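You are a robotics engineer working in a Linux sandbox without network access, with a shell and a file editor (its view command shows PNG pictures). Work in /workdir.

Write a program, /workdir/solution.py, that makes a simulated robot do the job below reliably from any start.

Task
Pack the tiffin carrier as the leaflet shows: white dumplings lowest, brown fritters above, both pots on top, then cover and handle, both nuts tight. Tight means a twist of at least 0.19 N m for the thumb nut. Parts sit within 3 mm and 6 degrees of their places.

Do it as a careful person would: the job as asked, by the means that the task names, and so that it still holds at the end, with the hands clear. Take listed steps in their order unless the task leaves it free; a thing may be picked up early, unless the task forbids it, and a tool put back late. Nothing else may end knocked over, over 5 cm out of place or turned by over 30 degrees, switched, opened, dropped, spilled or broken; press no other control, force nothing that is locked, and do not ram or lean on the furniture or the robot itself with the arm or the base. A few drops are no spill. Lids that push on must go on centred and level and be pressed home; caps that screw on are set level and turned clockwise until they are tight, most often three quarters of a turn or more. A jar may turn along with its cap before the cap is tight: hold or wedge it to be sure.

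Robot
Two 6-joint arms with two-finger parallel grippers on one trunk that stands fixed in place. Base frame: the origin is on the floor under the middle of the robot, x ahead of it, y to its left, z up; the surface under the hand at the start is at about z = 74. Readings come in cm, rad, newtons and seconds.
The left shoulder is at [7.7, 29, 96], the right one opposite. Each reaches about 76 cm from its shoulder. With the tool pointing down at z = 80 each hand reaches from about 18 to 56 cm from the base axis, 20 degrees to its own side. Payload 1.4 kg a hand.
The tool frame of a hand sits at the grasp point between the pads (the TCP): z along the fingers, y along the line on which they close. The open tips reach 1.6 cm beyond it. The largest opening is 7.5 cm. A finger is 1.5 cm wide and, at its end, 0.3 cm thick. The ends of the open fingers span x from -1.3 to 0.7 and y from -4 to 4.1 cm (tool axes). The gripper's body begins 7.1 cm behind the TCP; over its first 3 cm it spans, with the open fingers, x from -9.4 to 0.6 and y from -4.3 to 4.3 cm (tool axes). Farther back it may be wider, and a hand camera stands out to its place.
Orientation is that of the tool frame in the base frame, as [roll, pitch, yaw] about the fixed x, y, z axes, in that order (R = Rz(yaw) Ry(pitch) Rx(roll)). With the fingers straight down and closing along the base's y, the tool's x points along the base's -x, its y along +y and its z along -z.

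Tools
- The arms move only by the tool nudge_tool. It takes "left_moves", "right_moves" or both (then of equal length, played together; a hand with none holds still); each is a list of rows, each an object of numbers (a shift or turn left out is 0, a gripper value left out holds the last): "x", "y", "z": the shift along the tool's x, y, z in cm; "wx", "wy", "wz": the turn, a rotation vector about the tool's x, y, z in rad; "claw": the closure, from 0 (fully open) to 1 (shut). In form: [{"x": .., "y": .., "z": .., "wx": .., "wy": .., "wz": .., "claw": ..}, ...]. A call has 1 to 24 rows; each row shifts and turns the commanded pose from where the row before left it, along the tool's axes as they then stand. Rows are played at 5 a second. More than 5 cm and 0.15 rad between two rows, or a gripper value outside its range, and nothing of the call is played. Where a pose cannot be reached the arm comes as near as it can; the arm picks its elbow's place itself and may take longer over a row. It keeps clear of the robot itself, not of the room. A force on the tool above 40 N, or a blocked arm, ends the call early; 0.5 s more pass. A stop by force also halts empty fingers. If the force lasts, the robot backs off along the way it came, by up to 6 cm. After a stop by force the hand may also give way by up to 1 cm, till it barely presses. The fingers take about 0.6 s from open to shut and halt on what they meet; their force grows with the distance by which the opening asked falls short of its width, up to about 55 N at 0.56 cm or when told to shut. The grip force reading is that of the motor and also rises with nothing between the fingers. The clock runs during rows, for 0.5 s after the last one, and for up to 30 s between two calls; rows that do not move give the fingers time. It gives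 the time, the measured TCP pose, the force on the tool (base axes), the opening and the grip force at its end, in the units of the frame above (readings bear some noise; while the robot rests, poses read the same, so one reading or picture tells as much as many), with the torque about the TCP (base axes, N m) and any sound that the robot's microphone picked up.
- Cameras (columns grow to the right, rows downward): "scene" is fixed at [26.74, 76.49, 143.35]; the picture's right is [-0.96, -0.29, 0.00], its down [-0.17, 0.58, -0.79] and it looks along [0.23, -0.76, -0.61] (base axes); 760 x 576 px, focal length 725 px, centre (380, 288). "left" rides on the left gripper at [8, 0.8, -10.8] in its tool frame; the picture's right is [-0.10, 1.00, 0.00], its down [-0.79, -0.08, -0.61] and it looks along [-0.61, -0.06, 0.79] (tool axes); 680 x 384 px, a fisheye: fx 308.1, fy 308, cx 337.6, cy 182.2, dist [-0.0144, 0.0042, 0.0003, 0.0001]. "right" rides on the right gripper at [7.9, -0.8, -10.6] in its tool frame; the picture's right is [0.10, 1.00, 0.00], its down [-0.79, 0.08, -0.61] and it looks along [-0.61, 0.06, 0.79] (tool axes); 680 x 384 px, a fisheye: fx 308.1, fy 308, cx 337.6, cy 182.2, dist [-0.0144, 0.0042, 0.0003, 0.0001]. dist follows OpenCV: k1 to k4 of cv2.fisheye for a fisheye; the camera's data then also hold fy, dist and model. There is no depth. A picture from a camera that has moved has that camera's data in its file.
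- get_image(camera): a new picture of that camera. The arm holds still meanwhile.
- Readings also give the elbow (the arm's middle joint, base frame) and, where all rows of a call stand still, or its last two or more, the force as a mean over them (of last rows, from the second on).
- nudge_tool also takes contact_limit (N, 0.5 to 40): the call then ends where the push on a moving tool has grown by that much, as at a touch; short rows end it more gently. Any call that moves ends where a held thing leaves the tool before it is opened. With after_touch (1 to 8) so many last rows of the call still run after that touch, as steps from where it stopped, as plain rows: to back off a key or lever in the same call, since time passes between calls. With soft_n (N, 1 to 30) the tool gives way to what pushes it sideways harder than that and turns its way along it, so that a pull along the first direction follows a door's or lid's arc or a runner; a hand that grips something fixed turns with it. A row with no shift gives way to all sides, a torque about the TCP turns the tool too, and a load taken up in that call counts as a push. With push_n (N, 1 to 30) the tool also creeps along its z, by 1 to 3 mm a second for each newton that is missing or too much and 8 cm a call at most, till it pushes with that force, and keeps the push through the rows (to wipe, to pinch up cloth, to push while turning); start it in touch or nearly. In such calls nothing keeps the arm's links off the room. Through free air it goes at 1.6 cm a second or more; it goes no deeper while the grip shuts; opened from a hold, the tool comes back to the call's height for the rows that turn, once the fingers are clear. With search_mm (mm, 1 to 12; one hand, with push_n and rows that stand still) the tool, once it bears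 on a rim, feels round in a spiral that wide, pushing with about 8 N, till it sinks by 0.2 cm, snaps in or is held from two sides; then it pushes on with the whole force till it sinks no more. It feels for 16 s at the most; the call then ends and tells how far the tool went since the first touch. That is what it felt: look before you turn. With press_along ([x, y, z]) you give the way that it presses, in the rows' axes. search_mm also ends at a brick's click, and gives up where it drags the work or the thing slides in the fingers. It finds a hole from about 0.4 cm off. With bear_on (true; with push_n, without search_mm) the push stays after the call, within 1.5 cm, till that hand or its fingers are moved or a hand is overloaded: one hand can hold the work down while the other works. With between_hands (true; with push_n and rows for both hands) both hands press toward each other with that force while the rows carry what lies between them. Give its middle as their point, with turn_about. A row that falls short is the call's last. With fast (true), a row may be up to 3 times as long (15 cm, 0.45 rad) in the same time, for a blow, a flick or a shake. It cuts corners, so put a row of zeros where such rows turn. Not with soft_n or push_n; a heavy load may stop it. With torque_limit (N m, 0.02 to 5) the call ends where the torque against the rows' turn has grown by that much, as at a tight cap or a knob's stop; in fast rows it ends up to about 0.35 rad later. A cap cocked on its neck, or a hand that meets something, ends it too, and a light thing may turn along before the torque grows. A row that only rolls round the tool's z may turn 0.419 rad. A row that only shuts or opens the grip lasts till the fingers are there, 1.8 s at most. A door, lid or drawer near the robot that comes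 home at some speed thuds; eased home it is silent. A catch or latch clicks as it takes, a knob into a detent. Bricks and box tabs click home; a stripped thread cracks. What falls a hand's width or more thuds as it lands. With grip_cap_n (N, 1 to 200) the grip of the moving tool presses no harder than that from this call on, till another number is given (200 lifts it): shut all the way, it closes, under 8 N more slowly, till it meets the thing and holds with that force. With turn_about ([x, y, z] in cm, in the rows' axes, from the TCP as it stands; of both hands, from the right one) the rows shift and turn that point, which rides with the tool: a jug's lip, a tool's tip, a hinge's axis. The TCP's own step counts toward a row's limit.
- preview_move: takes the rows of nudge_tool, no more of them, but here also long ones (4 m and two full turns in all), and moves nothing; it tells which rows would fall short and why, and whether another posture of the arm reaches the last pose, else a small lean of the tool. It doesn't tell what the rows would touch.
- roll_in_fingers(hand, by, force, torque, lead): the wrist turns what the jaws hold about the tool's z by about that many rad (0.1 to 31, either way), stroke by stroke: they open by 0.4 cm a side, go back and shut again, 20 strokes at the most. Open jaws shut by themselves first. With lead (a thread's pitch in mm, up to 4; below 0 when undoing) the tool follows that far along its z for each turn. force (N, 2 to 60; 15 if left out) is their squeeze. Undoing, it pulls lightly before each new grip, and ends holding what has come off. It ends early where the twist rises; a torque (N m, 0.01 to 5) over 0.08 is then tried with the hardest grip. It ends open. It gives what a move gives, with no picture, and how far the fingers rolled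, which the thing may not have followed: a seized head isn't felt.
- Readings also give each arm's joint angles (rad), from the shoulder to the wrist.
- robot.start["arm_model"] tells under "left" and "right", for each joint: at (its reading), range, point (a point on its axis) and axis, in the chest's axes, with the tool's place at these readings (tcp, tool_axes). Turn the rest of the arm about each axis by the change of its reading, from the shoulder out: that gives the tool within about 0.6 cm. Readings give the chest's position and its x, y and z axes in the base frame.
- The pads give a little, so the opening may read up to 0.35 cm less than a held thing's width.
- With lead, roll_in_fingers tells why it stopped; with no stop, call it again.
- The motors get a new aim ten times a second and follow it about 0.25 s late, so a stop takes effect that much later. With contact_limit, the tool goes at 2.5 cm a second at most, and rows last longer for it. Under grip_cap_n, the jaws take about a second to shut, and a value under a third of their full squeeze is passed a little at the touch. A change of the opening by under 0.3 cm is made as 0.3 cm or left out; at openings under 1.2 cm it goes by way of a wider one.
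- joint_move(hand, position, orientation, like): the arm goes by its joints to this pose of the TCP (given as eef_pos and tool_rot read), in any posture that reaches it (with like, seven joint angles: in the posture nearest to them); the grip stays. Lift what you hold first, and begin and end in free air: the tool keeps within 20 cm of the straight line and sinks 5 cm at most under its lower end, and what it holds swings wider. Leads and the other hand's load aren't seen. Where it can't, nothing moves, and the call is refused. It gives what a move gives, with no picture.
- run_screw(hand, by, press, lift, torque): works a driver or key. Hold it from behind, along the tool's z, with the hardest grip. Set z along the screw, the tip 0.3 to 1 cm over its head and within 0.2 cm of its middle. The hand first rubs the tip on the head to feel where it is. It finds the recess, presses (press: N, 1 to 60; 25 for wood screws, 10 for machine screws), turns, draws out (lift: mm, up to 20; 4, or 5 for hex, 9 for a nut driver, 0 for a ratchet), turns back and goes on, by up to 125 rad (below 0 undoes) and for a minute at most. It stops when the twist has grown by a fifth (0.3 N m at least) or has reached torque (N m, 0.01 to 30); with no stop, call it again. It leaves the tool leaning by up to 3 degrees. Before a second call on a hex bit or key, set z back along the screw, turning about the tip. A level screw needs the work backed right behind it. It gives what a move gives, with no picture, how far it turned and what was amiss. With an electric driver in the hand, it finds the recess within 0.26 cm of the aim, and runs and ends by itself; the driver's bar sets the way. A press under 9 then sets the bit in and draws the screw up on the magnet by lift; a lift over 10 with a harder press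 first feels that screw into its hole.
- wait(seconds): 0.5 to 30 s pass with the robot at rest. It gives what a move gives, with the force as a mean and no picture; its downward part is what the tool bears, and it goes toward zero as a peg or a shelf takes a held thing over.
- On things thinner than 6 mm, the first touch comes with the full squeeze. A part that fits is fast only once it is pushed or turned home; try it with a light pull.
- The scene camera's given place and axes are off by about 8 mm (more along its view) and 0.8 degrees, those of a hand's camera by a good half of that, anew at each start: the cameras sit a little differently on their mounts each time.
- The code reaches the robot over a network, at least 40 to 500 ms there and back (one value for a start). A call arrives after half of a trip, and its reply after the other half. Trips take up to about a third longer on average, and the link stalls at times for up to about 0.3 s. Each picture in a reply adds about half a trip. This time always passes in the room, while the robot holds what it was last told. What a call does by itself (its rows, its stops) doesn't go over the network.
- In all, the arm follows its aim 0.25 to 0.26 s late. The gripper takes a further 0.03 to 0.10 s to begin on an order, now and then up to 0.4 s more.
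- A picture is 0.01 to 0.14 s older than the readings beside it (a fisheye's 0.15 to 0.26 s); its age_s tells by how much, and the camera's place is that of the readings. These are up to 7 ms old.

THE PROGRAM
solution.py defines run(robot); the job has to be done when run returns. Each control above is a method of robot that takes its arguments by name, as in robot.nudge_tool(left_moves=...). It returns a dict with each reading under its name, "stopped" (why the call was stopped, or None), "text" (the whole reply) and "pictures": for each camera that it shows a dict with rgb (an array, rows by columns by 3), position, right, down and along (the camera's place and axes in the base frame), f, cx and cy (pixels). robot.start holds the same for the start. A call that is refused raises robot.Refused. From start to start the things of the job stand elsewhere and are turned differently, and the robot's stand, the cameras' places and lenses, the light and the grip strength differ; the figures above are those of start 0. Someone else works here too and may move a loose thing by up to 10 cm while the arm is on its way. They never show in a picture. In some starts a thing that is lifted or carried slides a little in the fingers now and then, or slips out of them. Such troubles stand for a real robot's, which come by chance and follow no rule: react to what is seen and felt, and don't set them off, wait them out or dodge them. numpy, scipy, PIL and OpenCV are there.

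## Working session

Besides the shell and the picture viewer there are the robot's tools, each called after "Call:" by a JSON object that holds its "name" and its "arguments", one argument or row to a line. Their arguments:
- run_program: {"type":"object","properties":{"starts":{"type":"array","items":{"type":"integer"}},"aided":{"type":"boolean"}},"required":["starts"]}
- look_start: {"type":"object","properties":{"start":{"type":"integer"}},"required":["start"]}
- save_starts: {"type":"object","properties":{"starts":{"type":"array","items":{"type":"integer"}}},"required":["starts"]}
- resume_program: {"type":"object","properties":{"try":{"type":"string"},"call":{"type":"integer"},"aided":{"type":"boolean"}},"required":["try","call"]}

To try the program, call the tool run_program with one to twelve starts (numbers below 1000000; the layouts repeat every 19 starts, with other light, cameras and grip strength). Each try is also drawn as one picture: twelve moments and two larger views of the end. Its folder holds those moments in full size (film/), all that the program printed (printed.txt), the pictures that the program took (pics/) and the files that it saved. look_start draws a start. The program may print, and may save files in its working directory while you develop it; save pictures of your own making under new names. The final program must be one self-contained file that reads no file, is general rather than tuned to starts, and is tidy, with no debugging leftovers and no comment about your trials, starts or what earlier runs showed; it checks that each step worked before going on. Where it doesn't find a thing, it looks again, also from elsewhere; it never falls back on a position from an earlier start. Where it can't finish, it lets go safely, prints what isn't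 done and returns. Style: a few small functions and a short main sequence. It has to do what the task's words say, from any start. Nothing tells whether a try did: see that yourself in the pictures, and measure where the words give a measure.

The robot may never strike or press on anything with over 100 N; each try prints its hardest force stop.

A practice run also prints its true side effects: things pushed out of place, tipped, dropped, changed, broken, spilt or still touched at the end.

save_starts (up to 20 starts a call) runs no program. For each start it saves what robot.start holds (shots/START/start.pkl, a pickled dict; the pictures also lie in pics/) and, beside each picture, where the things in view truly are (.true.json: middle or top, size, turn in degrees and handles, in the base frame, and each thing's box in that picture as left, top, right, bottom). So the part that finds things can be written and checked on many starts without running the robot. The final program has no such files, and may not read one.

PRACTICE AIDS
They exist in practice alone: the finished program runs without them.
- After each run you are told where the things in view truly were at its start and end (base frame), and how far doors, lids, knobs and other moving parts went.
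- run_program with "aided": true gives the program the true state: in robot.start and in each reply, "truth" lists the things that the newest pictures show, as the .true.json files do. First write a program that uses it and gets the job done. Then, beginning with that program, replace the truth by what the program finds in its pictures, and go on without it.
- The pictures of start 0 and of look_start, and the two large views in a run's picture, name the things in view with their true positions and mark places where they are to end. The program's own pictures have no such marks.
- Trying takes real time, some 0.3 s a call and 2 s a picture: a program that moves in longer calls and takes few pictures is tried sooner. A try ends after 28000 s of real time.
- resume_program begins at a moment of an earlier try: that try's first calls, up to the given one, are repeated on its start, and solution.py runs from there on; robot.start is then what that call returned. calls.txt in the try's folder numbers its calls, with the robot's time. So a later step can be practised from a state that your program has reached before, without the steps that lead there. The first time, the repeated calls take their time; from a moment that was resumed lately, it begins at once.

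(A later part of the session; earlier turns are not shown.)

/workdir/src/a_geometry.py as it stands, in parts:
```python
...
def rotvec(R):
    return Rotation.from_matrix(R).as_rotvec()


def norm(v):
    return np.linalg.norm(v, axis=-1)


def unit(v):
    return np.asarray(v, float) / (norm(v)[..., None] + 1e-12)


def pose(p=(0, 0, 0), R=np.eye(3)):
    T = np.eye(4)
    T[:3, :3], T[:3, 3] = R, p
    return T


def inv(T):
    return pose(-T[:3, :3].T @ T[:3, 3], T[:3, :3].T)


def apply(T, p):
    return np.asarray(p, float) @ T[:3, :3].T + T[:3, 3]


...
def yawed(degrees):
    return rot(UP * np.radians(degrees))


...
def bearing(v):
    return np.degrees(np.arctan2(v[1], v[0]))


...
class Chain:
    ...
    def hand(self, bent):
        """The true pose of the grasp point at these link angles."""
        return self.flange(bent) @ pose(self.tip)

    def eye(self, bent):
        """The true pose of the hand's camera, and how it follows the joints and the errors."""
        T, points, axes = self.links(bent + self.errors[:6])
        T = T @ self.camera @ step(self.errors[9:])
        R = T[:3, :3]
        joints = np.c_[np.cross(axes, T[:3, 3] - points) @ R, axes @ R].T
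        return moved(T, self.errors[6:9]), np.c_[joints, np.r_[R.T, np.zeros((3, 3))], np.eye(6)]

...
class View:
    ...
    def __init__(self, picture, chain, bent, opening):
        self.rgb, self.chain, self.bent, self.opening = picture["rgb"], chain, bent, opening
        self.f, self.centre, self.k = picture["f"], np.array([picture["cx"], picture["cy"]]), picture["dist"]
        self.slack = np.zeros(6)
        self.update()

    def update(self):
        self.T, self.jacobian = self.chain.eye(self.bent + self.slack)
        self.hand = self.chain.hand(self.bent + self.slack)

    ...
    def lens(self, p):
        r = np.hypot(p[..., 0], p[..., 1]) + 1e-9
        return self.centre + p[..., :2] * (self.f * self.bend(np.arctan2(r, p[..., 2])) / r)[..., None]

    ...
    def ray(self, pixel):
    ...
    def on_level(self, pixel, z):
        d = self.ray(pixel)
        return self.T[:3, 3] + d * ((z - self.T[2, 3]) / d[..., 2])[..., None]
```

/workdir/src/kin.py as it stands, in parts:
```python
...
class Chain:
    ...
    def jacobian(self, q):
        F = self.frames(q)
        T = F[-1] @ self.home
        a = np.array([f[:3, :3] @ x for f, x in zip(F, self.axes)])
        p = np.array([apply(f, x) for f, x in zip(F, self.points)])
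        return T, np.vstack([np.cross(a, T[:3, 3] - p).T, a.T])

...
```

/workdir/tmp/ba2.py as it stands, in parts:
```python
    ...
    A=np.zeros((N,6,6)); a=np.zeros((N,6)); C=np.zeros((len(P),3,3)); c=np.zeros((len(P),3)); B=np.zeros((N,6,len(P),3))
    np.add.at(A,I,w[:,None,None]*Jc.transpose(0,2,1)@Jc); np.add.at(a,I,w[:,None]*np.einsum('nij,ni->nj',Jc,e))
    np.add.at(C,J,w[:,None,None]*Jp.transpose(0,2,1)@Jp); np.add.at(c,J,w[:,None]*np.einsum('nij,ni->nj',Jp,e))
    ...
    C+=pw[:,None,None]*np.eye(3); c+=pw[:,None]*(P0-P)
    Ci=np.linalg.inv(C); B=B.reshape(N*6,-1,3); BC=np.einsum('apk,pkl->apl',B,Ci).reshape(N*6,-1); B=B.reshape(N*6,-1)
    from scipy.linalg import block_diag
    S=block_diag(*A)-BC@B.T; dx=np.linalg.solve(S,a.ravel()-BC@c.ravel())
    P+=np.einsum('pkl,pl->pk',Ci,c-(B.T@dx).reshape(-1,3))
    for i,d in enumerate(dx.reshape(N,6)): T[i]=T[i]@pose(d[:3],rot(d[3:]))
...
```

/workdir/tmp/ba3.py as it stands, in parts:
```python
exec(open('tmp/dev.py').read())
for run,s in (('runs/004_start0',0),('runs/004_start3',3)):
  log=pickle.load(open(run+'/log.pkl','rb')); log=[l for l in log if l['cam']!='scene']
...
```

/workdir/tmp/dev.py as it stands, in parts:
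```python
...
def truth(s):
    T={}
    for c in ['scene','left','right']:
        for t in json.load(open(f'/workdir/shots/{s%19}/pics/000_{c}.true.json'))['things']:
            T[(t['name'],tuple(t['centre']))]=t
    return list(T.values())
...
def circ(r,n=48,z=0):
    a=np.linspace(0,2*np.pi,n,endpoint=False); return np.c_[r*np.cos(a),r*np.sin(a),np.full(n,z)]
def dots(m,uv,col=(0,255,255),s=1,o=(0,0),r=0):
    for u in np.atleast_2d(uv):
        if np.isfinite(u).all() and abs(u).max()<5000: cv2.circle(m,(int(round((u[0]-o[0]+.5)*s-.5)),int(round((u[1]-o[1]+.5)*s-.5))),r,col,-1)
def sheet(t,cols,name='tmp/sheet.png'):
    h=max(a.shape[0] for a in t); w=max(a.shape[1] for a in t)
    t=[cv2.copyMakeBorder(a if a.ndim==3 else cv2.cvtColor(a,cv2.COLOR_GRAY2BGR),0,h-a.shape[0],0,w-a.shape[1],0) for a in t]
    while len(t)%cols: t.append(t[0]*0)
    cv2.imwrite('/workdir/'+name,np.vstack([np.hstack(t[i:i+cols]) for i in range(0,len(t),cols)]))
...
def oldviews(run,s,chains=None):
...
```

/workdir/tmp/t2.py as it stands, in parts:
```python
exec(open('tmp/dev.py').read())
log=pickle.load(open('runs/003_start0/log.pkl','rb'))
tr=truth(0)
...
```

View /workdir/tmp/sheet.png

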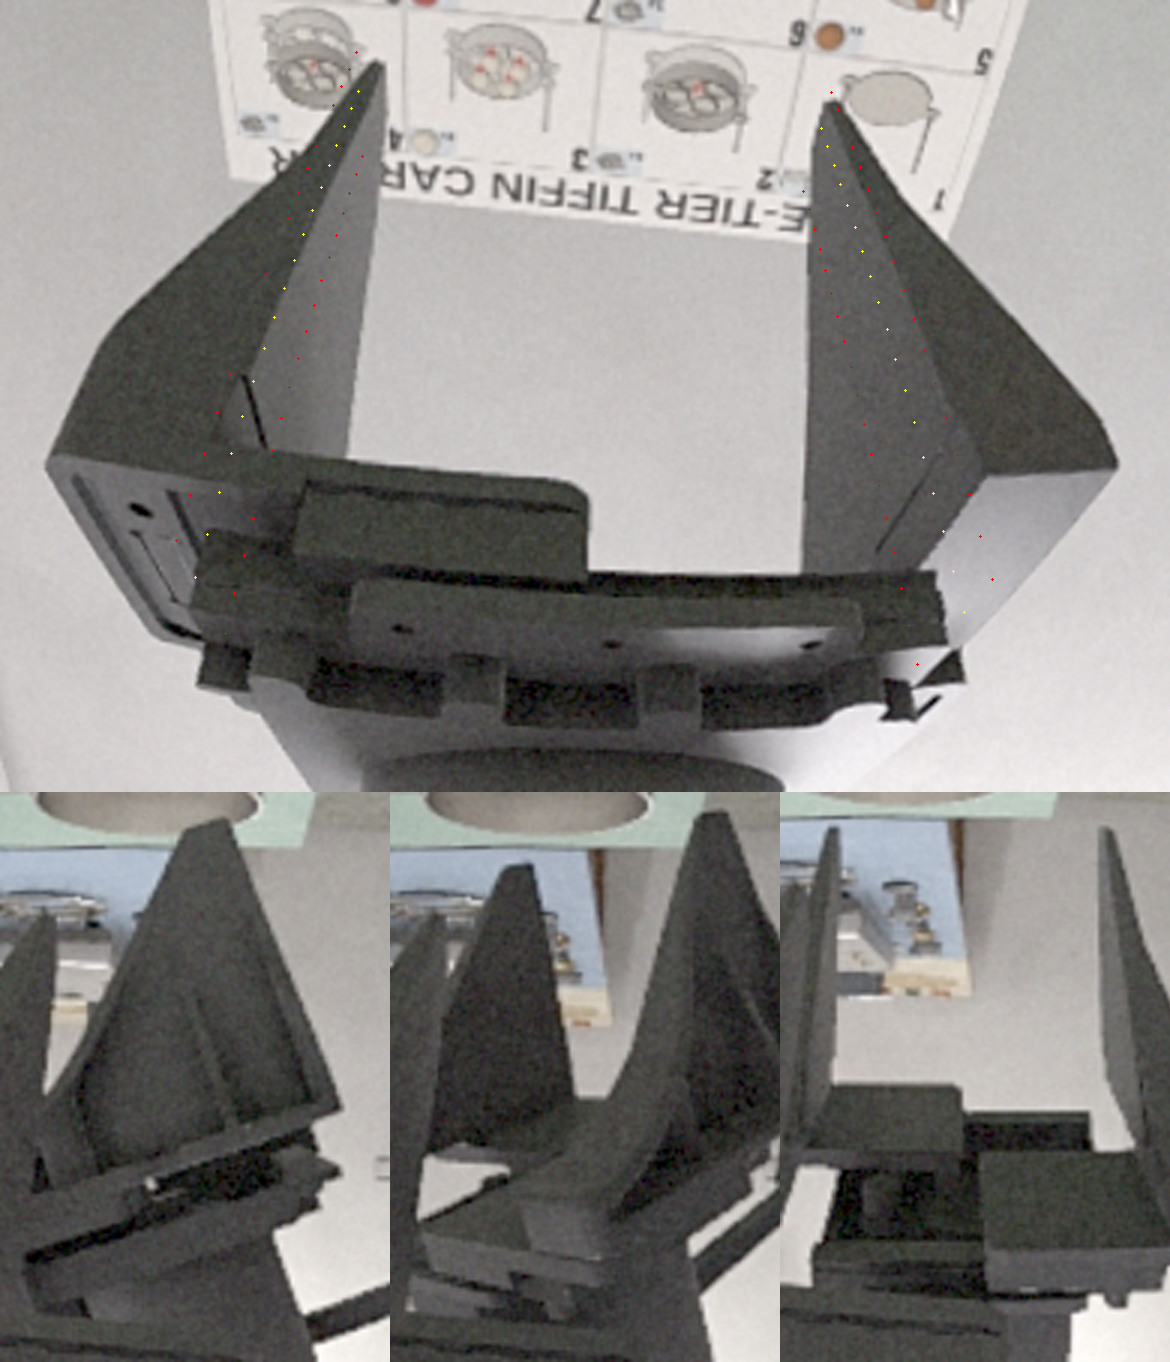

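```bash
cd /workdir; cat > src/c_calib.py <<'E'


# ---------------------------------------------------------------- calibration on the leaflet

class Landmarks:
    """Points of the leaflet's print. They tell where a hand's camera truly is."""

    SLACK = np.radians([0.06, 0.04, 0.04, 0.08, 0.12, 0.12])
    ERRORS = np.r_[np.radians([0.3, 0.5, 0.7, 3, 2, 3]), [1.2] * 3, [0.8] * 3, np.radians([0.6] * 3)]
    CELL = 0.12

    def __init__(self, foot):
        slope = np.array([0.5, 0, 0.866])
        self.sheet = pose(foot + [0, 34, 0] - 3 * slope, np.c_[[0, -1, 0], slope, np.cross([0, -1, 0], slope)])
        self.sift = cv2.SIFT_create(contrastThreshold=0.02)
        self.flat, self.looks, self.points = np.zeros((0, 2)), np.zeros((0, 128), np.float32), np.zeros((0, 3))
        self.seen = []      # view, indices of points, pixels

    def features(self, view):
        """Places on the sheet, pixels and descriptors, from the picture as seen square on."""
        u, v = np.meshgrid(np.arange(0, 68, self.CELL), np.arange(0, 38, self.CELL))
        pixel = view.pixel(apply(self.sheet, np.stack([u, v, 0 * u], -1))).astype(np.float32)
        image = cv2.remap(cv2.cvtColor(view.rgb, cv2.COLOR_RGB2GRAY), pixel, None, cv2.INTER_CUBIC)
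        clear = cv2.remap(view.clear(), pixel, None, cv2.INTER_NEAREST)
        keys = list({k.pt: k for k in self.sift.detect(image, cv2.erode(clear, np.ones((7, 7))))
                     if k.size < 14}.values())
        for k in keys:
            k.angle = 0
        keys, looks = self.sift.compute(image, keys)
        flat = (np.array([k.pt for k in keys]).reshape(-1, 2) - 0.25) * self.CELL
        return flat, view.pixel(apply(self.sheet, np.c_[flat, 0 * flat[:, 0]])), looks

    def distances(self, looks):
        squares = (looks ** 2).sum(1)[:, None] + (self.looks ** 2).sum(1) - 2 * looks @ self.looks.T
        return np.sqrt(np.maximum(squares, 0))

    def link(self, view, flat, pixel, looks):
        """Ties a view's features to those of the views before it."""
        new = np.ones(len(flat), bool)
        if self.seen:
            far = self.distances(looks)
            best = far.argmin(1)
            rival = np.where(norm(self.flat[best][:, None] - self.flat) < 0.4, 1e4, far).min(1)
            good = np.flatnonzero((far.min(1) < np.minimum(230, 0.8 * rival))
                                  & (far.argmin(0)[best] == np.arange(len(flat))))
            H, kept = cv2.findHomography(flat[good], self.flat[best[good]], cv2.RANSAC, 0.25) \
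                if len(good) >= 12 else (None, None)
            if H is None or kept.sum() < 12:
                return
            good = good[kept.ravel() > 0]
            self.seen.append((view, best[good], pixel[good]))
            flat, new[good] = cv2.perspectiveTransform(flat[None], H)[0], False
        if len(self.flat) < 2500:
            self.seen.append((view, len(self.flat) + np.arange(new.sum()), pixel[new]))
            self.flat, self.looks = np.r_[self.flat, flat[new]], np.r_[self.looks, looks[new]]

    def learn(self, views):
        found = [(v, *self.features(v)) for v in views]
        for view, flat, pixel, looks in sorted(found, key=lambda f: -len(f[1])):
            if len(flat) >= 20:
                self.link(view, flat, pixel, looks)
        keep = np.bincount(np.concatenate([i for _, i, _ in self.seen])) >= 3
        self.seen = [(v, (np.cumsum(keep) - 1)[i[keep[i]]], p[keep[i]]) for v, i, p in self.seen]
        self.looks, self.flat = self.looks[keep], self.flat[keep]
        self.points = apply(self.sheet, np.c_[self.flat, 0 * self.flat[:, 0]])

    @staticmethod
    def misses(view, points, pixel, reach):
        """Weighted pixel errors, and how they follow the camera's pose and the points."""
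        local = apply(inv(view.T), points)
        at = view.lens(local)
        D = np.stack([(view.lens(local + 1e-4 * e) - at) / 1e-4 for e in np.eye(3)], -1)
        weight = 1 / np.sqrt(1 + (norm(pixel - at) / reach) ** 2)[:, None] / 0.5
        D = D * weight[..., None]
        return (pixel - at) * weight, np.concatenate([-D, np.cross(D, local[:, None])], -1), D @ view.T[:3, :3].T

    def adjust(self, views, reaches):
        """Bundle adjustment of the arms' errors, each view's slack and the points."""
        chains = list({id(v.chain): v.chain for v in views}.values())
        first = 15 * len(chains)
        prior = np.r_[np.tile(self.ERRORS, len(chains)), np.tile(self.SLACK, len(views))] ** -2.0
        for reach in reaches:
            x = np.concatenate([c.errors for c in chains] + [v.slack for v in views])
            A, a = np.diag(prior), -prior * x
            B = np.zeros((len(x), len(self.points), 3))
            C, c = np.tile(np.eye(3) * 1e-2, (len(self.points), 1, 1)), np.zeros((len(self.points), 3))
            for view, i, pixel in self.seen:
                miss, by_pose, by_point = self.misses(view, self.points[i], pixel, reach)
                J = by_pose @ np.c_[view.jacobian, view.jacobian[:, :6]]
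                own = np.r_[15 * chains.index(view.chain) + np.arange(15),
                            first + 6 * views.index(view) + np.arange(6)]
                A[np.ix_(own, own)] += np.einsum("nij,nik->jk", J, J)
                a[own] += np.einsum("nij,ni->j", J, miss)
                B[np.ix_(own, i)] += np.einsum("nij,nik->jnk", J, by_point)
                C[i] += np.einsum("nij,nik->njk", by_point, by_point)
                c[i] += np.einsum("nij,ni->nj", by_point, miss)
            C = np.linalg.inv(C)
            BC = np.einsum("apk,pkl->apl", B, C).reshape(len(x), -1)
            change = np.linalg.solve(A - BC @ B.reshape(len(x), -1).T, a - BC @ c.ravel())
            self.points += np.einsum("pkl,pl->pk", C, c - np.einsum("apk,a->pk", B, change))
            x += change
            for k, chain in enumerate(chains):
                chain.errors = x[15 * k:15 * k + 15]
            for k, view in enumerate(views):
                view.slack = x[first + 6 * k:first + 6 * k + 6]
                view.update()
E
python3 - <<'E'
s=open('/workdir/src/a_geometry.py').read()
s+='''
    def clear(self):
        """Mask of the pixels that show the room, not the hand."""
        mask = np.zeros(self.rgb.shape[:2], np.uint8)
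        cv2.circle(mask, tuple(self.centre.round().astype(int)), int(1.07 * self.f), 1, -1)
        y = self.opening / 2
        solids = [[(0.7, s * (y - 0.1), 1.7), (0.7, s * (y + 0.4), 1.7), (-0.6, s * (y - 0.1), 1.7),
                   (0.7, s * (y + 2.3), -3.6), (0.7, s * (y + 2.3), -8), (-8, s * (y - 0.1), -8)] for s in (1, -1)]
        solids.append([(x, y, z) for x in (0.7, -6) for y in (-4.6, 0, 4.6) for z in (-4.0, -12)])
        for solid in solids:
            corners = self.pixel(apply(self.hand, solid))
            cv2.fillConvexPoly(mask, cv2.convexHull(corners.round().astype(np.int32)), 0)
        return mask
'''
open('/workdir/src/a_geometry.py','w').write(s)
E
cat > tmp/t5.py <<'E'
exec(open('tmp/dev.py').read())
for s in (0,3,1):
    t=time.time()
    ch,V=oldviews(f'runs/005_start{s}',s); V=V[:26]
    M=Landmarks(np.array([70.,-14,74])); M.learn(V)
    cnt={id(v):0 for v in V}
    for v,i,p in M.seen: cnt[id(v)]+=len(i)
    print(s,len(M.points),list(cnt.values()),time.time()-t)
    M.adjust(V,[50,30,20,10,5,3,2,1,1,.7,.7,.7])
    e=np.concatenate([norm(v.pixel(M.points[i])-p) for v,i,p in M.seen]); print(np.median(e),time.time()-t)
    for k,c in ch.items(): print(k,np.degrees(c.errors[:6]),c.errors[6:12],np.degrees(c.errors[12:]))
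    if s in(0,3):
        T,A,sd,P=pickle.load(open(f'runs/004_start{s}/ba.pkl','rb'))
        _,W=oldviews(f'runs/004_start{s}',s,ch)
        for side in ch:
            d=np.array([np.r_[w.T[:3,3]-T[i][:3,3],np.degrees(rotvec(w.T[:3,:3]@T[i][:3,:3].T))] for i,w in enumerate(W) if w.log['side']==side and sd[i,:3].max()<0.25])
            print('  ',side,len(d),d.mean(0),d.std(0))
    tr=truth(s); tiles=[]
    for i in (0,4,6,13,15,17):
        v=V[i]; m=v.rgb[...,::-1].copy(); m[v.clear()==0,0]=120
        for th in tr:
            c=np.array(th['centre'])
            if 'tier' in th['name']: dots(m,v.pixel(c+circ(7,z=2.3)),r=1)
            else: dots(m,v.pixel(c),(255,0,255),r=1)
        tiles.append(m)
    if s==1: sheet(tiles,2)
E
python3 tmp/t5.py
```

```text
0 795 [171, 154, 171, 358, 43, 174, 286, 395, 329, 495, 244, 220, 180, 0, 152, 0, 43, 34, 99, 251, 227, 308, 129, 296, 121, 199] 3.1909708976745605
0.16474852620498734 3.5895514488220215
left [-0.17 -0.   -0.31  0.3  -0.48 -2.25] [-1.41 -0.01  0.48  0.52  0.37 -0.74] [0.15 0.18 0.17]
right [-0.2  -0.22 -0.04  3.04  0.4   1.31] [-0.18  0.31  0.33 -0.08  0.15 -1.36] [-0.32 -0.26 -0.12]
   left 26 [-1.49  0.36  0.48 -0.21  0.5  -0.3 ] [0.09 0.1  0.13 0.14 0.1  0.11]
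   right 39 [-1.75  0.24  0.65 -0.22  0.38 -0.28] [0.1  0.1  0.15 0.1  0.19 0.1 ]
3 747 [85, 229, 143, 278, 253, 475, 255, 494, 182, 202, 132, 182, 45, 29, 20, 81, 95, 41, 88, 196, 239, 117, 110, 114, 143, 247] 3.4974613189697266
0.18294094039647563 3.8809945583343506
left [ 0.35  0.33 -0.23 -1.26  1.86  0.18] [-0.09  0.25  0.15 -0.05 -0.18 -0.2 ] [-0.12 -0.18 -0.14]
right [ 0.36 -0.13  0.38  3.34  0.88  1.95] [ 2.27  0.28 -0.48  0.1  -0.48  0.61] [-0.36 -0.28 -0.13]
   left 15 [ 1.01  0.4  -0.49  0.12  1.74  0.13] [0.15 0.11 0.2  0.1  0.1  0.16]
   right 46 [ 0.99  0.47 -0.48  0.05  1.73  0.1 ] [0.09 0.06 0.2  0.09 0.08 0.08]
1 986 [65, 168, 90, 200, 45, 185, 389, 371, 368, 418, 211, 213, 152, 0, 318, 49, 244, 80, 230, 464, 469, 435, 303, 583, 229, 443] 2.8435726165771484
0.15870680724432257 3.316913604736328
left [-0.15  0.2   0.31 -2.83 -0.74 -0.22] [-2.07  0.67  0.51  0.2  -0.42 -0.02] [-0.2   0.16  0.1 ]
right [-0.13  0.19  0.09  1.29 -0.27  0.88] [-0.49  0.5   0.03 -0.07 -0.06 -0.38] [-0.12 -0.29 -0.17]
```

View /workdir/tmp/sheet.png

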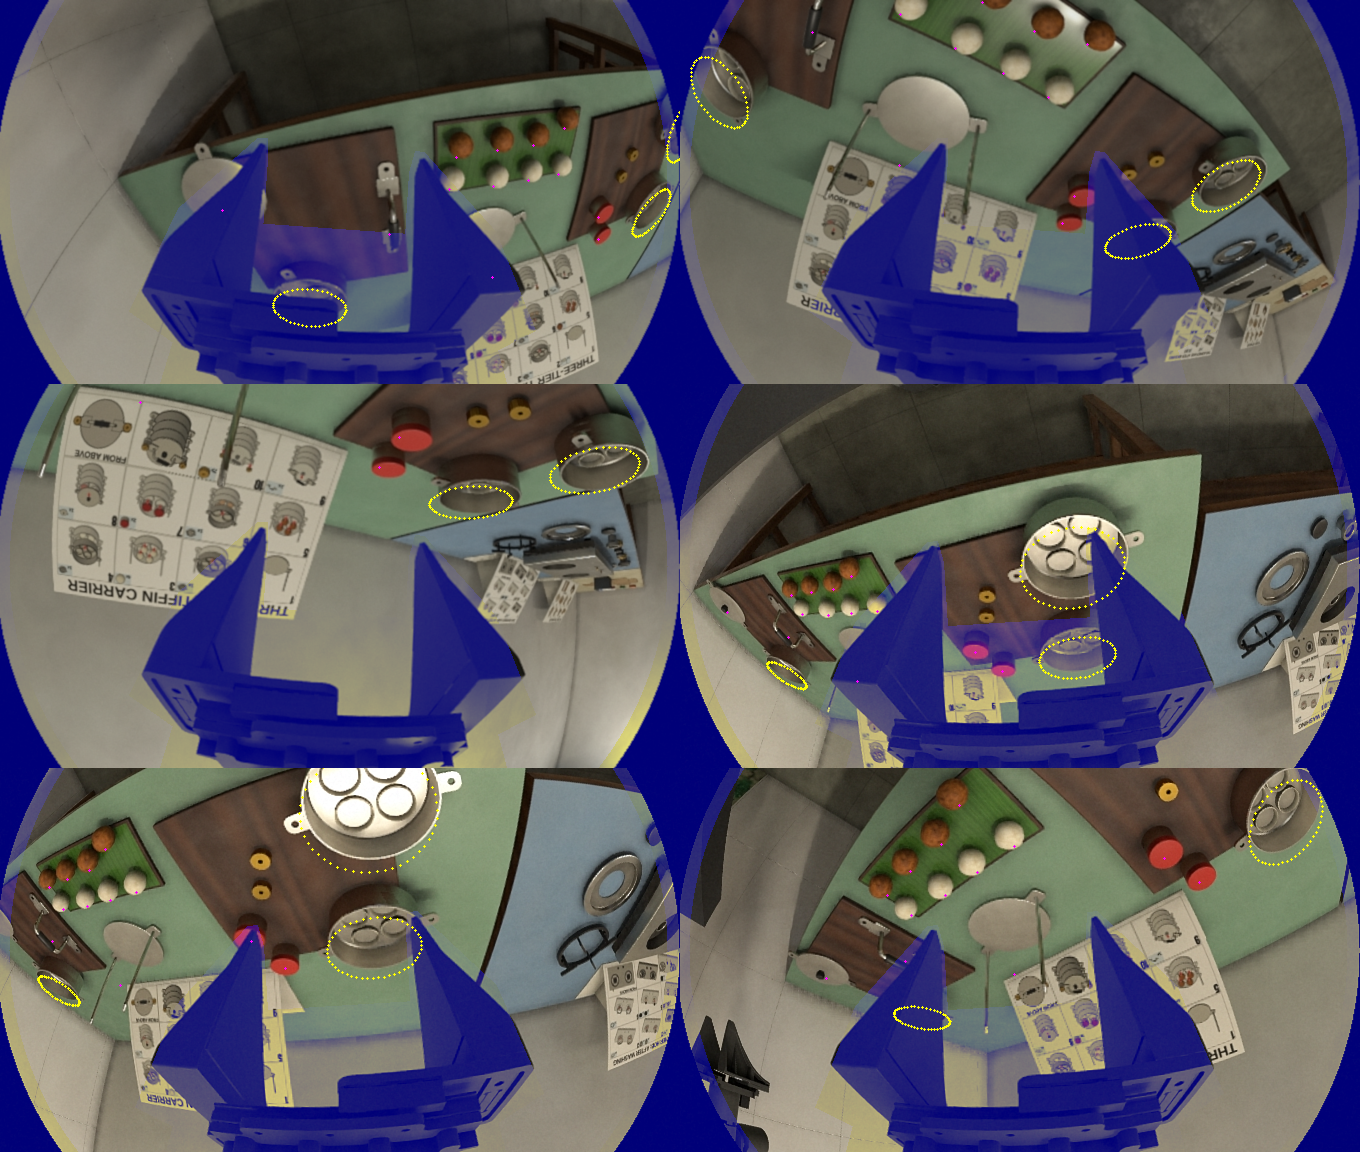

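```bash
cd /workdir; sed -i 's/for z in (-4.0, -12)\])/for z in (-6.2, -12)]/; s/solids.append(\[(x, y, z) for x in (0.7, -6)/solids.append([(x, y, z) for x in (0.7, -2)/' src/a_geometry.py; sed -i 's/for z in (-6.2, -12)\]$/for z in (-4.8, -12)])/' src/a_geometry.py; grep -n "solids.append" src/a_geometry.py
cat > src/b_edges.py <<'E'


# ---------------------------------------------------------------- fitting outlines to edges

def sample(image, pixel):
    flat = pixel.reshape(-1, pixel.shape[-2], 2).astype(np.float32)
    return cv2.remap(image, flat, None, cv2.INTER_LINEAR).reshape(pixel.shape[:-1] + image.shape[2:])


def edges(view, points, tangents, signs, reach):
    """For points of an outline: pixel, normal, offset of the best edge along it, and its strength.

    A sign of +1 asks for an edge that is brighter on the outline's left side, seen from the camera."""
    at = view.pixel(points)
    along = unit(view.pixel(points + 0.01 * tangents) - at)
    normal = np.c_[along[:, 1], -along[:, 0]]
    steps = np.arange(-reach - 1, reach + 1.01, 0.5)
    line = at[:, None] + steps[:, None] * normal[:, None]
    profile = sum(sample(view.tones, line + k * along[:, None]) for k in (-1, 0, 1)) / 3
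    slope = profile[:, 2:] - profile[:, :-2]
    power = np.where(signs[:, None] == 0, norm(slope), np.maximum(0, slope[..., 0] * signs[:, None]))
    middle, offsets = power[:, 1:-1], steps[2:-2]
    peaks = (middle >= power[:, :-2]) & (middle >= power[:, 2:])
    best = (peaks * np.sqrt(middle) * np.exp(-(offsets / reach) ** 2)).argmax(1)
    a, b, c = (power[np.arange(len(at)), best + k] for k in (0, 1, 2))
    offset = offsets[best] + 0.5 * np.clip((a - c) / (2 * (a - 2 * b + c) - 1e-6), -0.5, 0.5)
    return at, normal, offset, b * peaks[np.arange(len(at)), best]
E
python3 - <<'E'
s=open('/workdir/src/a_geometry.py').read()
s=s.replace('''        self.slack = np.zeros(6)
        self.update()
''','''        self.slack = np.zeros(6)
        self.update()
        lab = cv2.cvtColor(cv2.GaussianBlur(self.rgb.astype(np.float32) / 255, (0, 0), 0.6), cv2.COLOR_RGB2Lab)
        self.tones = np.dstack([lab[..., 0], 1.5 * cv2.GaussianBlur(lab[..., 1:], (0, 0), 0.6)])
''')
open('/workdir/src/a_geometry.py','w').write(s)
E
cat > tmp/t6.py <<'E'
exec(open('tmp/dev.py').read())
s=0
ch,V=oldviews(f'runs/005_start{s}',s); V=V[:26]
_,W=oldviews('runs/003_start0',0,ch); _,X=oldviews('runs/004_start0',0,ch)
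A=V+W+X[:36]+X[48:84]
M=Landmarks(np.array([75.,-14,74])); M.learn(A)
M.adjust(A,[50,30,20,10,5,3,2,1,1,.7,.7,.7])
# balls
def ballpix(v,c,reach):
    for r in reach:
        d=unit(c-v.T[:3,3]); a=unit(np.cross(d,[0.1,0.2,1])); b=np.cross(d,a); t=np.linspace(0,2*np.pi,40,endpoint=False)[:,None]
        o=np.cos(t)*a+np.sin(t)*b; P=c+1.72*o
        at,n,off,w=edges(v,P,np.cross(d,o),np.zeros(40),r)
        ok=(sample(v.clear(),at[None])[0]>0)&(w>2)
        if ok.sum()<34: return None
        x=least_squares(lambda x:(n@x[:2]+x[2]-off)[ok],np.zeros(3),loss='cauchy',f_scale=0.5)
        px=v.pixel(c)+x.x[:2]; c=v.T[:3,3]+v.ray(px)*norm(c-v.T[:3,3])
    return px if np.median(abs(x.fun))<0.3 else None
B=np.array([t['centre'] for t in truth(s) if t['size'][0]==3.5]); n0=len(M.points)
M.points=np.r_[M.points,B+[-1.3,.3,.5]]
for it in range(2):
    M.seen=[x for x in M.seen if len(x[1]) and x[1].max()<n0]
    for v in A:
        o=[(n0+k,ballpix(v,M.points[n0+k],(6,4,2,2))) for k in range(8)]; o=[x for x in o if x[1] is not None]
        if o: M.seen.append((v,np.array([x[0] for x in o]),np.array([x[1] for x in o])))
    M.adjust(A,[3,2,1,.7,.7,.7])
    d=M.points[n0:]-B; print(d.mean(0),(d-d.mean(0)).T)
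for k,c in ch.items(): print(k,np.degrees(c.errors[:6]),c.errors[6:12],np.degrees(c.errors[12:])); c.errors[6:9]-=d.mean(0)
for v in A: v.update(); v.tones=None
M.points-=d.mean(0)
pickle.dump((ch,V,W,X[:36]+X[48:84],M.points),open('tmp/cal0.pkl','wb'))
E
python3 tmp/t6.py
cat >> tmp/dev.py <<'E'
def retone(v):
    lab = cv2.cvtColor(cv2.GaussianBlur(v.rgb.astype(np.float32) / 255, (0, 0), 0.6), cv2.COLOR_RGB2Lab)
    v.tones = np.dstack([lab[..., 0], 1.5 * cv2.GaussianBlur(lab[..., 1:], (0, 0), 0.6)]); return v
def ortho(v,T,w,h,res,grid=1.0,g=0.8):
    a,b=np.meshgrid(np.arange(-w/2,w/2,res),np.arange(h/2,-h/2,-res))
    px=v.pixel(apply(T,np.stack([a,b,0*a],-1))).astype(np.float32)
    m=cv2.remap((255*(v.rgb[...,::-1]/255.)**g).astype(np.uint8),px,None,cv2.INTER_CUBIC)
    if grid:
      for x in np.arange(-int(w/2),w/2,grid):
        for y in np.arange(-int(h/2),h/2,grid): cv2.circle(m,(int(round((x+w/2)/res)),int(round((h/2-y)/res))),1 if (x%5 or y%5) else 2,(0,0,255),-1)
    return m
E
cat > tmp/t7.py <<'E'
exec(open('tmp/dev.py').read())
ch,V,W,X,P=pickle.load(open('tmp/cal0.pkl','rb'))
W=W[:16]+[None]+W[16:]
t=[ortho(W[18],pose([46.2,24.5,79.8],yawed(-86)),22,15,.033),ortho(W[17],pose([46.2,24.5,75.9],yawed(-86)),22,15,.033),
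ortho(W[10],pose([42.8,-45.3,75.5],yawed(105)),22,15,.033),ortho(W[7],pose([65.3,-10.2,74.4],yawed(-83)),22,15,.033),
ortho(W[13],pose([60.1,-30.3,75.5],yawed(0)),22,9,.033),ortho(W[13],pose([60.1,-30.3,78.2],np.array([[1,0,0],[0,0,1],[0,-1,0.]]).T),22,9,.033)]
sheet(t,2)
E
python3 tmp/t7.py
```

```text
223:        solids.append([(x, y, z) for x in (0.7, -2) for y in (-4.6, 0, 4.6) for z in (-4.8, -12)])
[-1.    0.5   0.16] [[ 0.13  0.01 -0.11 -0.01  0.02 -0.   -0.02 -0.02]
 [-0.04  0.06 -0.06  0.05 -0.02  0.08  0.07 -0.13]
 [-0.11 -0.06 -0.08 -0.01  0.07  0.02  0.04  0.13]]
[-1.    0.27 -0.04] [[ 0.13  0.01 -0.11 -0.02  0.03 -0.   -0.02 -0.02]
 [-0.04  0.06 -0.06  0.05 -0.02  0.08  0.07 -0.13]
 [-0.11 -0.06 -0.08 -0.02  0.07  0.03  0.04  0.13]]
left [-0.23  0.54 -0.5   0.1  -0.62 -2.22] [-0.62  0.19  0.42  0.53  0.28 -0.8 ] [0.04 0.2  0.18]
right [-0.22  0.11 -0.15  2.9   0.37  1.29] [ 0.61  0.45  0.09 -0.08  0.15 -1.33] [-0.3  -0.25 -0.11]
```

View /workdir/tmp/sheet.png

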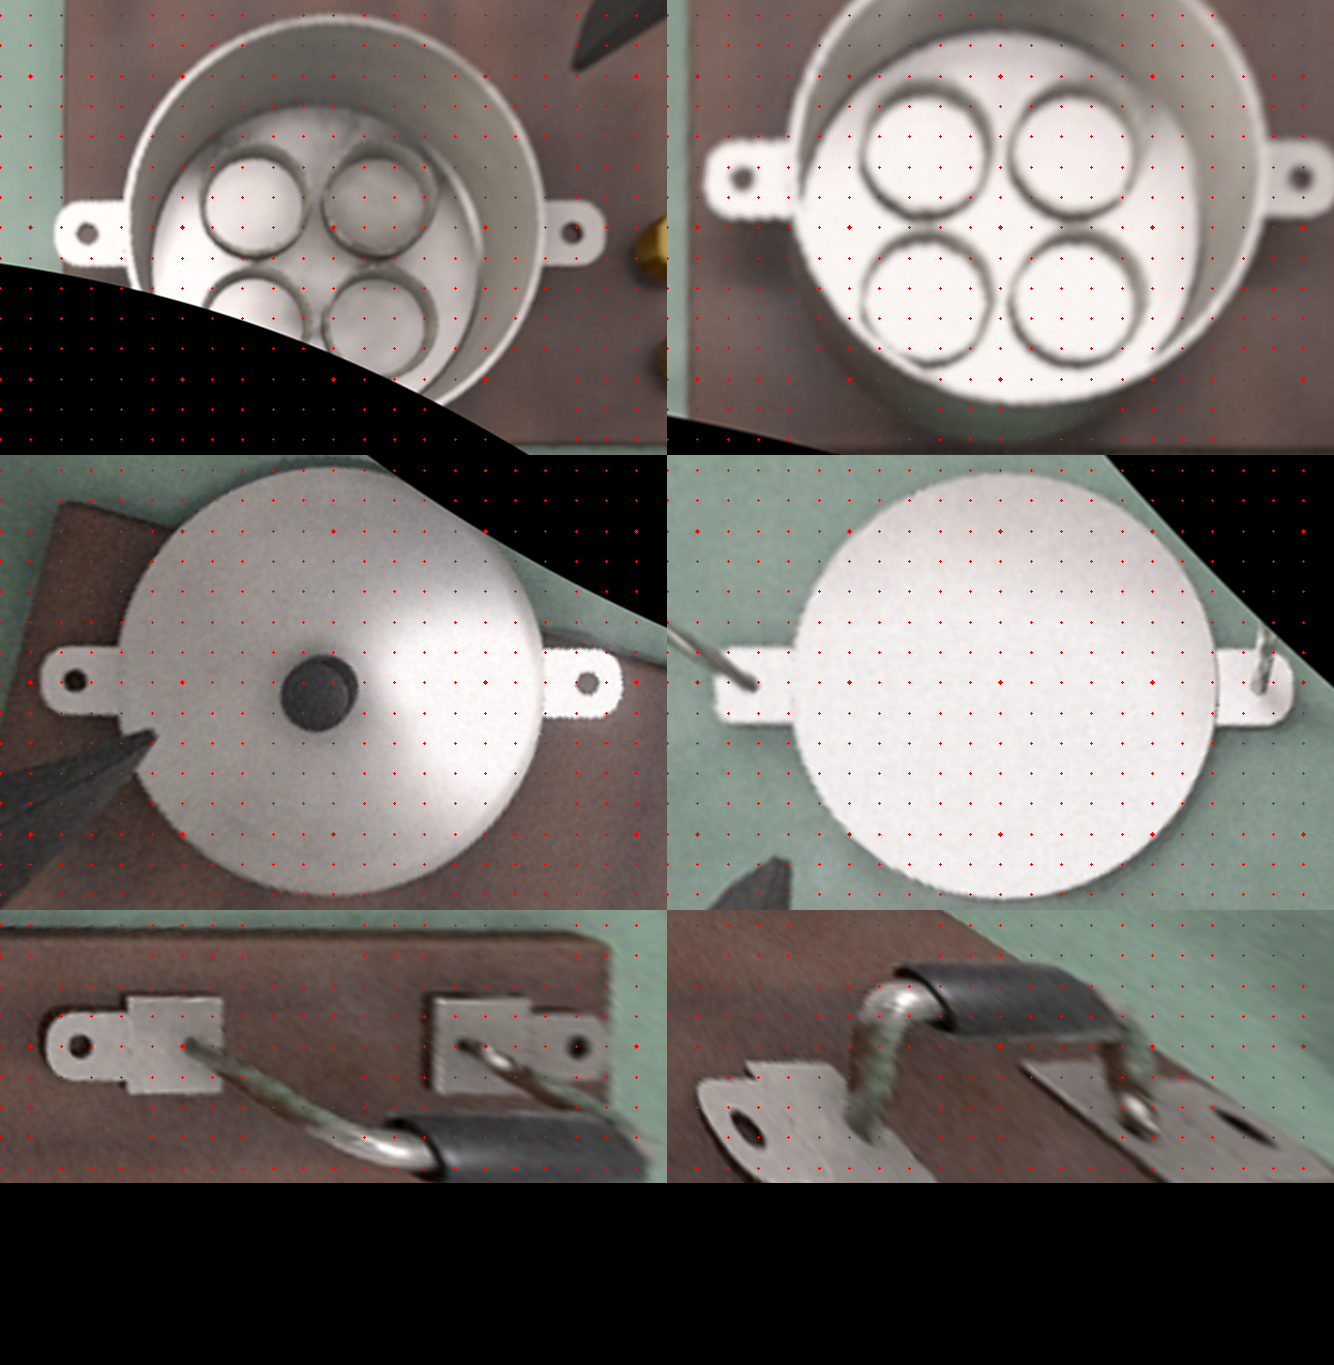

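```bash
cd /workdir; cat > tmp/meas.py <<'E'
exec(open('tmp/dev.py').read())
ch,V,W,X,P=pickle.load(open('tmp/cal0.pkl','rb'))
A=[retone(v) for v in V+W+X]
for v in A: v.mask=v.clear()
def ring(c,r,n=40,a0=0,a1=360):
    a=np.radians(np.linspace(a0,a1,n,endpoint=a1-a0<360)); o=np.c_[np.cos(a),np.sin(a),0*a]
    return np.array(c)+r*o,np.cross(UP,o)
def seg(a,b,n=6):
    a,b=np.array(a,float),np.array(b,float); return np.linspace(a,b,n),np.tile(unit(b-a),(n,1))
def sil(v,a,b,r,n=8):
    p,t=seg(a,b,n); o=unit(np.cross(t,p-v.T[:3,3])); return np.r_[p+r*o,p-r*o],np.r_[t,-t]
def cat(*c): return np.concatenate([x[0] for x in c]),np.concatenate([x[1] for x in c])
def measure(name,f,x,sign=0,dmax=32,reach=(4,3,2,2),elev=0.35):
    x=np.array(x,float)
    for r in reach:
        obs=[]
        for v in A:
            p,t=f(x,v); d=v.T[:3,3]-p.mean(0)
            if norm(d)>dmax or unit(d)[2]<elev: continue
            at,n,off,w=edges(v,p,t,np.full(len(p),sign),r)
            ok=(sample(v.mask,at[None])[0]>0)&(w>3)
            if ok.sum()>4: obs.append((v,ok,at+n*off[:,None],n))
        if not obs: print(name,'none'); return
        def res(x): return np.concatenate([((v.pixel(f(x,v)[0])-u)*n).sum(1)[ok] for v,ok,u,n in obs])
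        o=least_squares(res,x,loss='cauchy',f_scale=0.5); x=o.x
    print(name,x,'views',len(obs),'med',np.median(abs(o.fun)).round(2)); return x
def lugs(x,v):
    T=pose(x[:3],yawed(x[3])); p,t=cat(ring([x[4],0,0],x[5],16),ring([-x[4],0,0],x[5],16)); return apply(T,p),t@T[:3,:3].T
def lugout(T):
    def f(x,v):
        c=[]
        for k in (0,180):
            p,t=cat(seg([7.4,-x[0],0],[8.4,-x[0],0]),seg([8.4,x[0],0],[7.4,x[0],0]),seg([x[1],-.25,0],[x[1],.25,0],3),ring([x[1]-x[2],x[0]-x[2],0],x[2],4,20,70),ring([x[1]-x[2],-x[0]+x[2],0],x[2],4,-70,-20))
            S=T@pose(R=yawed(k)); c.append((apply(S,p),t@S[:3,:3].T))
        return cat(*c)
    return f
if __name__=='__main__':
  for nm,c,y in (('four',[46.2,24.5],-86),('two',[67.1,-50.5],-131)):
    measure(nm+' rim out',lambda x,v:ring(x[:3],x[3]),c+[79.8,7.0],1)
    measure(nm+' rim in',lambda x,v:ring(x[:3],x[3]),c+[79.8,6.75],-1)
    x=measure(nm+' holes',lugs,c+[78.9,y,8.35,.4],-1,elev=.45)
    measure(nm+' lug',lugout(pose(x[:3],yawed(x[3]))),[1.15,9.5,.9],1,elev=.45)
  T=pose([46.2,24.5,0],yawed(-86))
  for r0,sg in ((2.0,1),(2.3,-1)):
    measure('wells',lambda x,v:cat(*[ring(apply(T,[a*x[0]+x[3],b*x[0]+x[4],x[1]]),x[2],20) for a in(1,-1) for b in(1,-1)]),[2.5,76,r0,0,0],sg,dmax=40,elev=.85)
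  measure('cover',lambda x,v:ring(x[:3],x[3]),[42.8,-45.3,75.5,7],1)
  x=measure('cover holes',lugs,[42.8,-45.3,75.5,105,8.35,.4],-1,elev=.45)
  measure('cover lug',lugout(pose(x[:3],yawed(x[3]))),[1.15,9.5,.9],1,elev=.45)
  measure('knob',lambda x,v:ring(x[:3],x[3],20),[42.8,-45.3,77.5,1.15],-1,dmax=40)
  measure('base',lambda x,v:ring(x[:3],x[3]),[65.3,-10.2,74.4,7.1],1)
  measure('base lug',lugout(pose([65.3,-10.2,74.4],yawed(-83))),[1.25,9.6,.9],1,elev=.45)
  x=measure('handle holes',lugs,[60.1,-30.3,75.5,0,8.35,.4],-1,elev=.45)
  measure('handle lug',lugout(pose(x[:3],yawed(x[3]))),[1.15,9.5,.9],1,elev=.45)
  measure('grip',lambda x,v:sil(v,[58,x[0],x[1]],[62,x[0],x[1]],x[2]),[-30.3,80,.8])
  def rods(x,v):
    return cat(*[sil(v,np.r_[x[2*k:2*k+2],77],np.r_[x[2*k:2*k+2]+x[5:7],89],x[4],20) for k in(0,1)])
  x=measure('rods',rods,[66.3,-18.5,64.3,-1.9,.3,0,0],elev=-1,dmax=25,reach=(5,3,2,2)); print(norm(x[:2]-x[2:4]),bearing(x[:2]-x[2:4]),(x[:2]+x[2:4])/2)
  measure('pot lid',lambda x,v:ring(x[:3],x[3],30),[68.8,9.4,78.8,2.4],elev=.6)
E
python3 tmp/meas.py
cat > tmp/t7.py <<'E'
exec(open('tmp/dev.py').read())
ch,V,W,X,P=pickle.load(open('tmp/cal0.pkl','rb'))
W=W[:16]+[None]+W[16:]
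def side(v,c,w,h,res):
    d=unit((np.array(c)-v.T[:3,3])*[1,1,0]); return ortho(v,pose(c,np.c_[np.cross(d,UP),UP,-d]),w,h,res,grid=1)
t=[side(W[4],[66.3,-18.5,89],5,8,.02),side(W[5],[66.3,-18.5,89],5,8,.02),side(W[6],[66.3,-18.5,89],5,8,.02),side(W[22],[68.8,9.4,77],7,8,.02),side(W[22],[42.3,9.3,76],5,8,.02),
]
a=np.hstack(t)
b=np.hstack([side(W[21],[70.2,28.3,77],20,10,.03),side(W[11],[67.1,-50.5,77],20,10,.03)])
sheet([a,b],1)
E
python3 tmp/t7.py
```

```text
four rim out [46.38 24.46 79.63  7.05] views 10 med 0.27
four rim in [46.36 24.48 79.56  6.77] views 8 med 0.3
four holes [ 46.38  24.47  78.88 -85.88   8.4    0.35] views 8 med 0.18
four lug [1.14 9.55 0.98] views 8 med 0.16
two rim out [ 67.24 -50.66  79.47   7.04] views 2 med 0.3
two rim in [ 67.26 -50.7   79.36   6.78] views 2 med 0.46
two holes [  67.18  -50.71   78.6  -130.21    8.4     0.34] views 2 med 0.34
two lug [1.13 9.5  1.02] views 2 med 0.23
wells [ 2.47 75.52  1.93  0.04  0.12] views 11 med 0.27
wells [ 2.47 75.73  2.3   0.05  0.12] views 11 med 0.38
cover [ 42.75 -45.38  75.61   7.04] views 2 med 0.18
cover holes [ 42.76 -45.34  75.66 104.71   8.4    0.37] views 2 med 0.11
cover lug [1.12 9.52 0.95] views 2 med 0.07
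knob [ 42.76 -45.34  77.45   1.1 ] views 10 med 0.36
base [ 65.21 -10.31  74.39   7.01] views 4 med 0.25
base lug [1.4  9.35 0.62] views 4 med 0.17
handle holes noneTraceback (most recent call last):
  File "/workdir/tmp/meas.py", line 53, in <module>
    measure('handle lug',lugout(pose(x[:3],yawed(x[3]))),[1.15,9.5,.9],1,elev=.45)
                                     ~^^^^
TypeError: 'NoneType' object is not subscriptable
```

View /workdir/tmp/sheet.png

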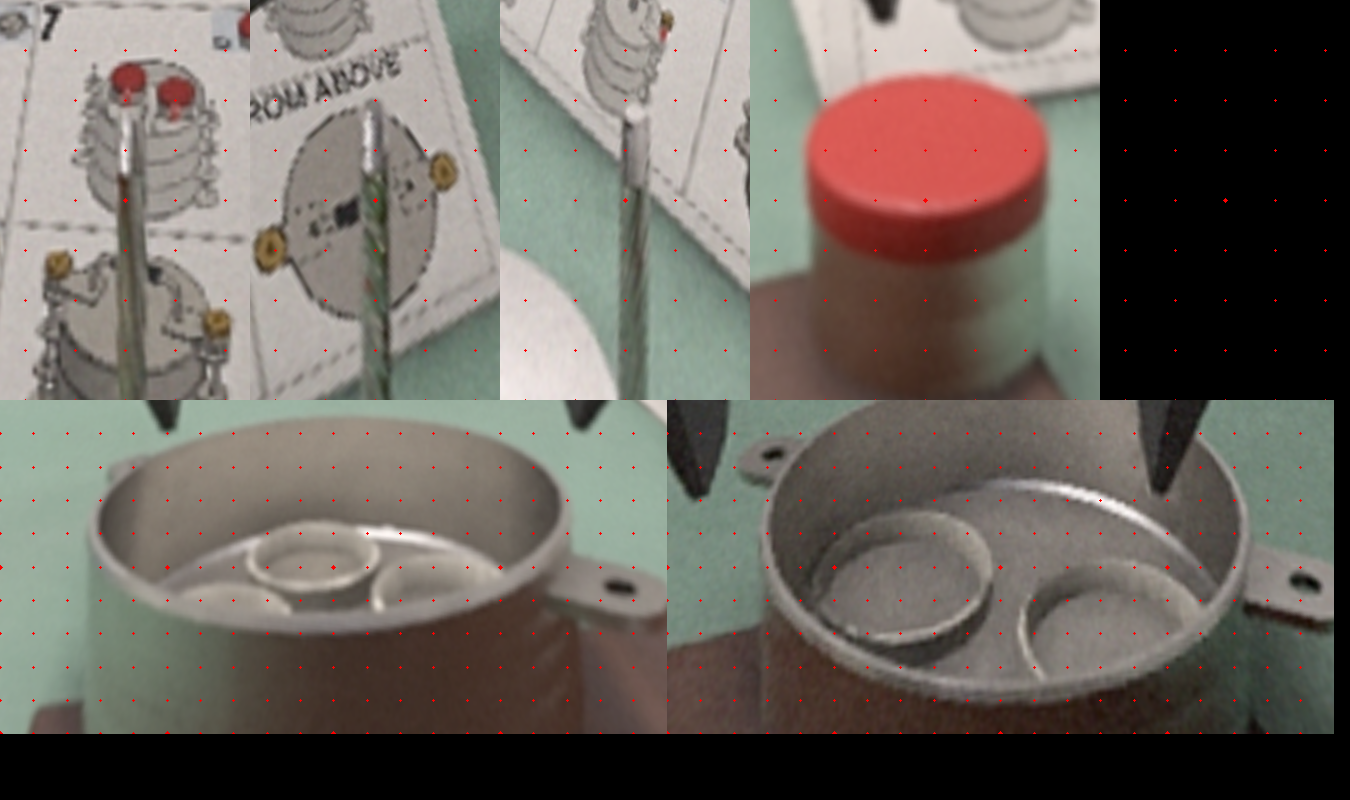

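```bash
cd /workdir; cat > tmp/t8.py <<'E'
src=open('tmp/meas.py').read(); exec(src[:src.index("if __name__")])
x=measure('handle holes',lugs,[60.1,-30.3,75.5,0,8.35,.4],-1,elev=.3,dmax=38)
measure('handle lug',lugout(pose(x[:3],yawed(x[3]))),[1.15,9.5,.9],1,elev=.3,dmax=38)
measure('grip',lambda x,v:sil(v,[58,x[0],x[1]],[62,x[0],x[1]],x[2]),[-30.3,80,.8])
measure('legs',lambda x,v:cat(*[sil(v,[60.1+s*x[0],x[1],76.5],[60.1+s*x[0],x[1],78.5],x[2]) for s in(1,-1)]),[4.5,-30.3,.35])
def rods(x,v):
    return cat(*[sil(v,np.r_[x[2*k:2*k+2],77],np.r_[x[2*k:2*k+2]+x[5:7],89],x[4],20) for k in(0,1)])
x=measure('rods',rods,[66.3,-18.5,64.3,-1.9,.3,0,0],elev=-1,dmax=25,reach=(5,3,2,2)); print(norm(x[:2]-x[2:4]),bearing(x[:2]-x[2:4]),(x[:2]+x[2:4])/2)
measure('pot lid',lambda x,v:ring(x[:3],x[3],30),[68.8,9.4,78.8,2.4],elev=.6)
measure('pot body',lambda x,v:sil(v,[x[0],x[1],75.7],[x[0],x[1],77.3],x[2]),[68.8,9.4,2.3],elev=.2)
v=W[19]; 
for px in ((305,121),(360,159)):
    c=v.on_level(px,76.8); measure('nut',lambda x,v:ring(x[:3],x[3],24),np.r_[c,1.25],1,elev=.7)
c=[67.2,-50.7,0]; T=pose(c,yawed(-130.3))
W=W[:16]+[None]+W[16:]
def side(v,c,w,h,res):
    d=unit((np.array(c)-v.T[:3,3])*[1,1,0]); return ortho(v,pose(c,np.c_[np.cross(d,UP),UP,-d]),w,h,res,grid=1)
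best=sorted(A,key=lambda v:-unit(v.T[:3,3]-[67.2,-50.7,76])[2]+(0 if sample(v.mask,v.pixel([[[67.2,-50.7,76.]]]))[0,0] else 9))[:2]
t=[ortho(v,pose([67.2,-50.7,76],yawed(-130.3)),18,14,.04) for v in best]
t.append(ortho(W[14],pose([60.1,-30.3,78],np.array([[1,0,0],[0,0,1],[0,-1,0.]]).T),18,14,.04))
t+=[side(W[10],[42.8,-45.3,77],18,8,.04),side(W[13],[42.8,-45.3,77],18,8,.04),side(V[7],[42.8,-45.3,77],18,8,.04)]
t[4]=ortho(V[6],pose([60.1,-30.3,78],np.array([[1,0,0],[0,0,1],[0,-1,0.]]).T),18,8,.04)
t[5]=side(V[9],[42.8,-45.3,77],18,8,.04)
sheet(t,3)
E
python3 tmp/t8.py
```

```text
handle holes [ 60.1  -30.38  75.38  -0.31   8.29   0.34] views 11 med 0.2
handle lug [1.11 9.38 0.96] views 14 med 0.25
grip [-30.33  79.75   0.75] views 6 med 0.32
legs [  4.41 -30.28   0.44] views 4 med 0.66
rods [ 66.44 -18.73  64.36  -1.86   0.28   0.16   0.04] views 3 med 0.15
17.001633040509944 -82.95319614624488 [ 65.4 -10.3]
pot lid [68.77  9.24 78.34  2.37] views 2 med 0.24
pot body none
nut [43.59  9.05 76.84  1.29] views 4 med 0.24
nut [47.93 10.23 76.76  1.29] views 6 med 0.28
```

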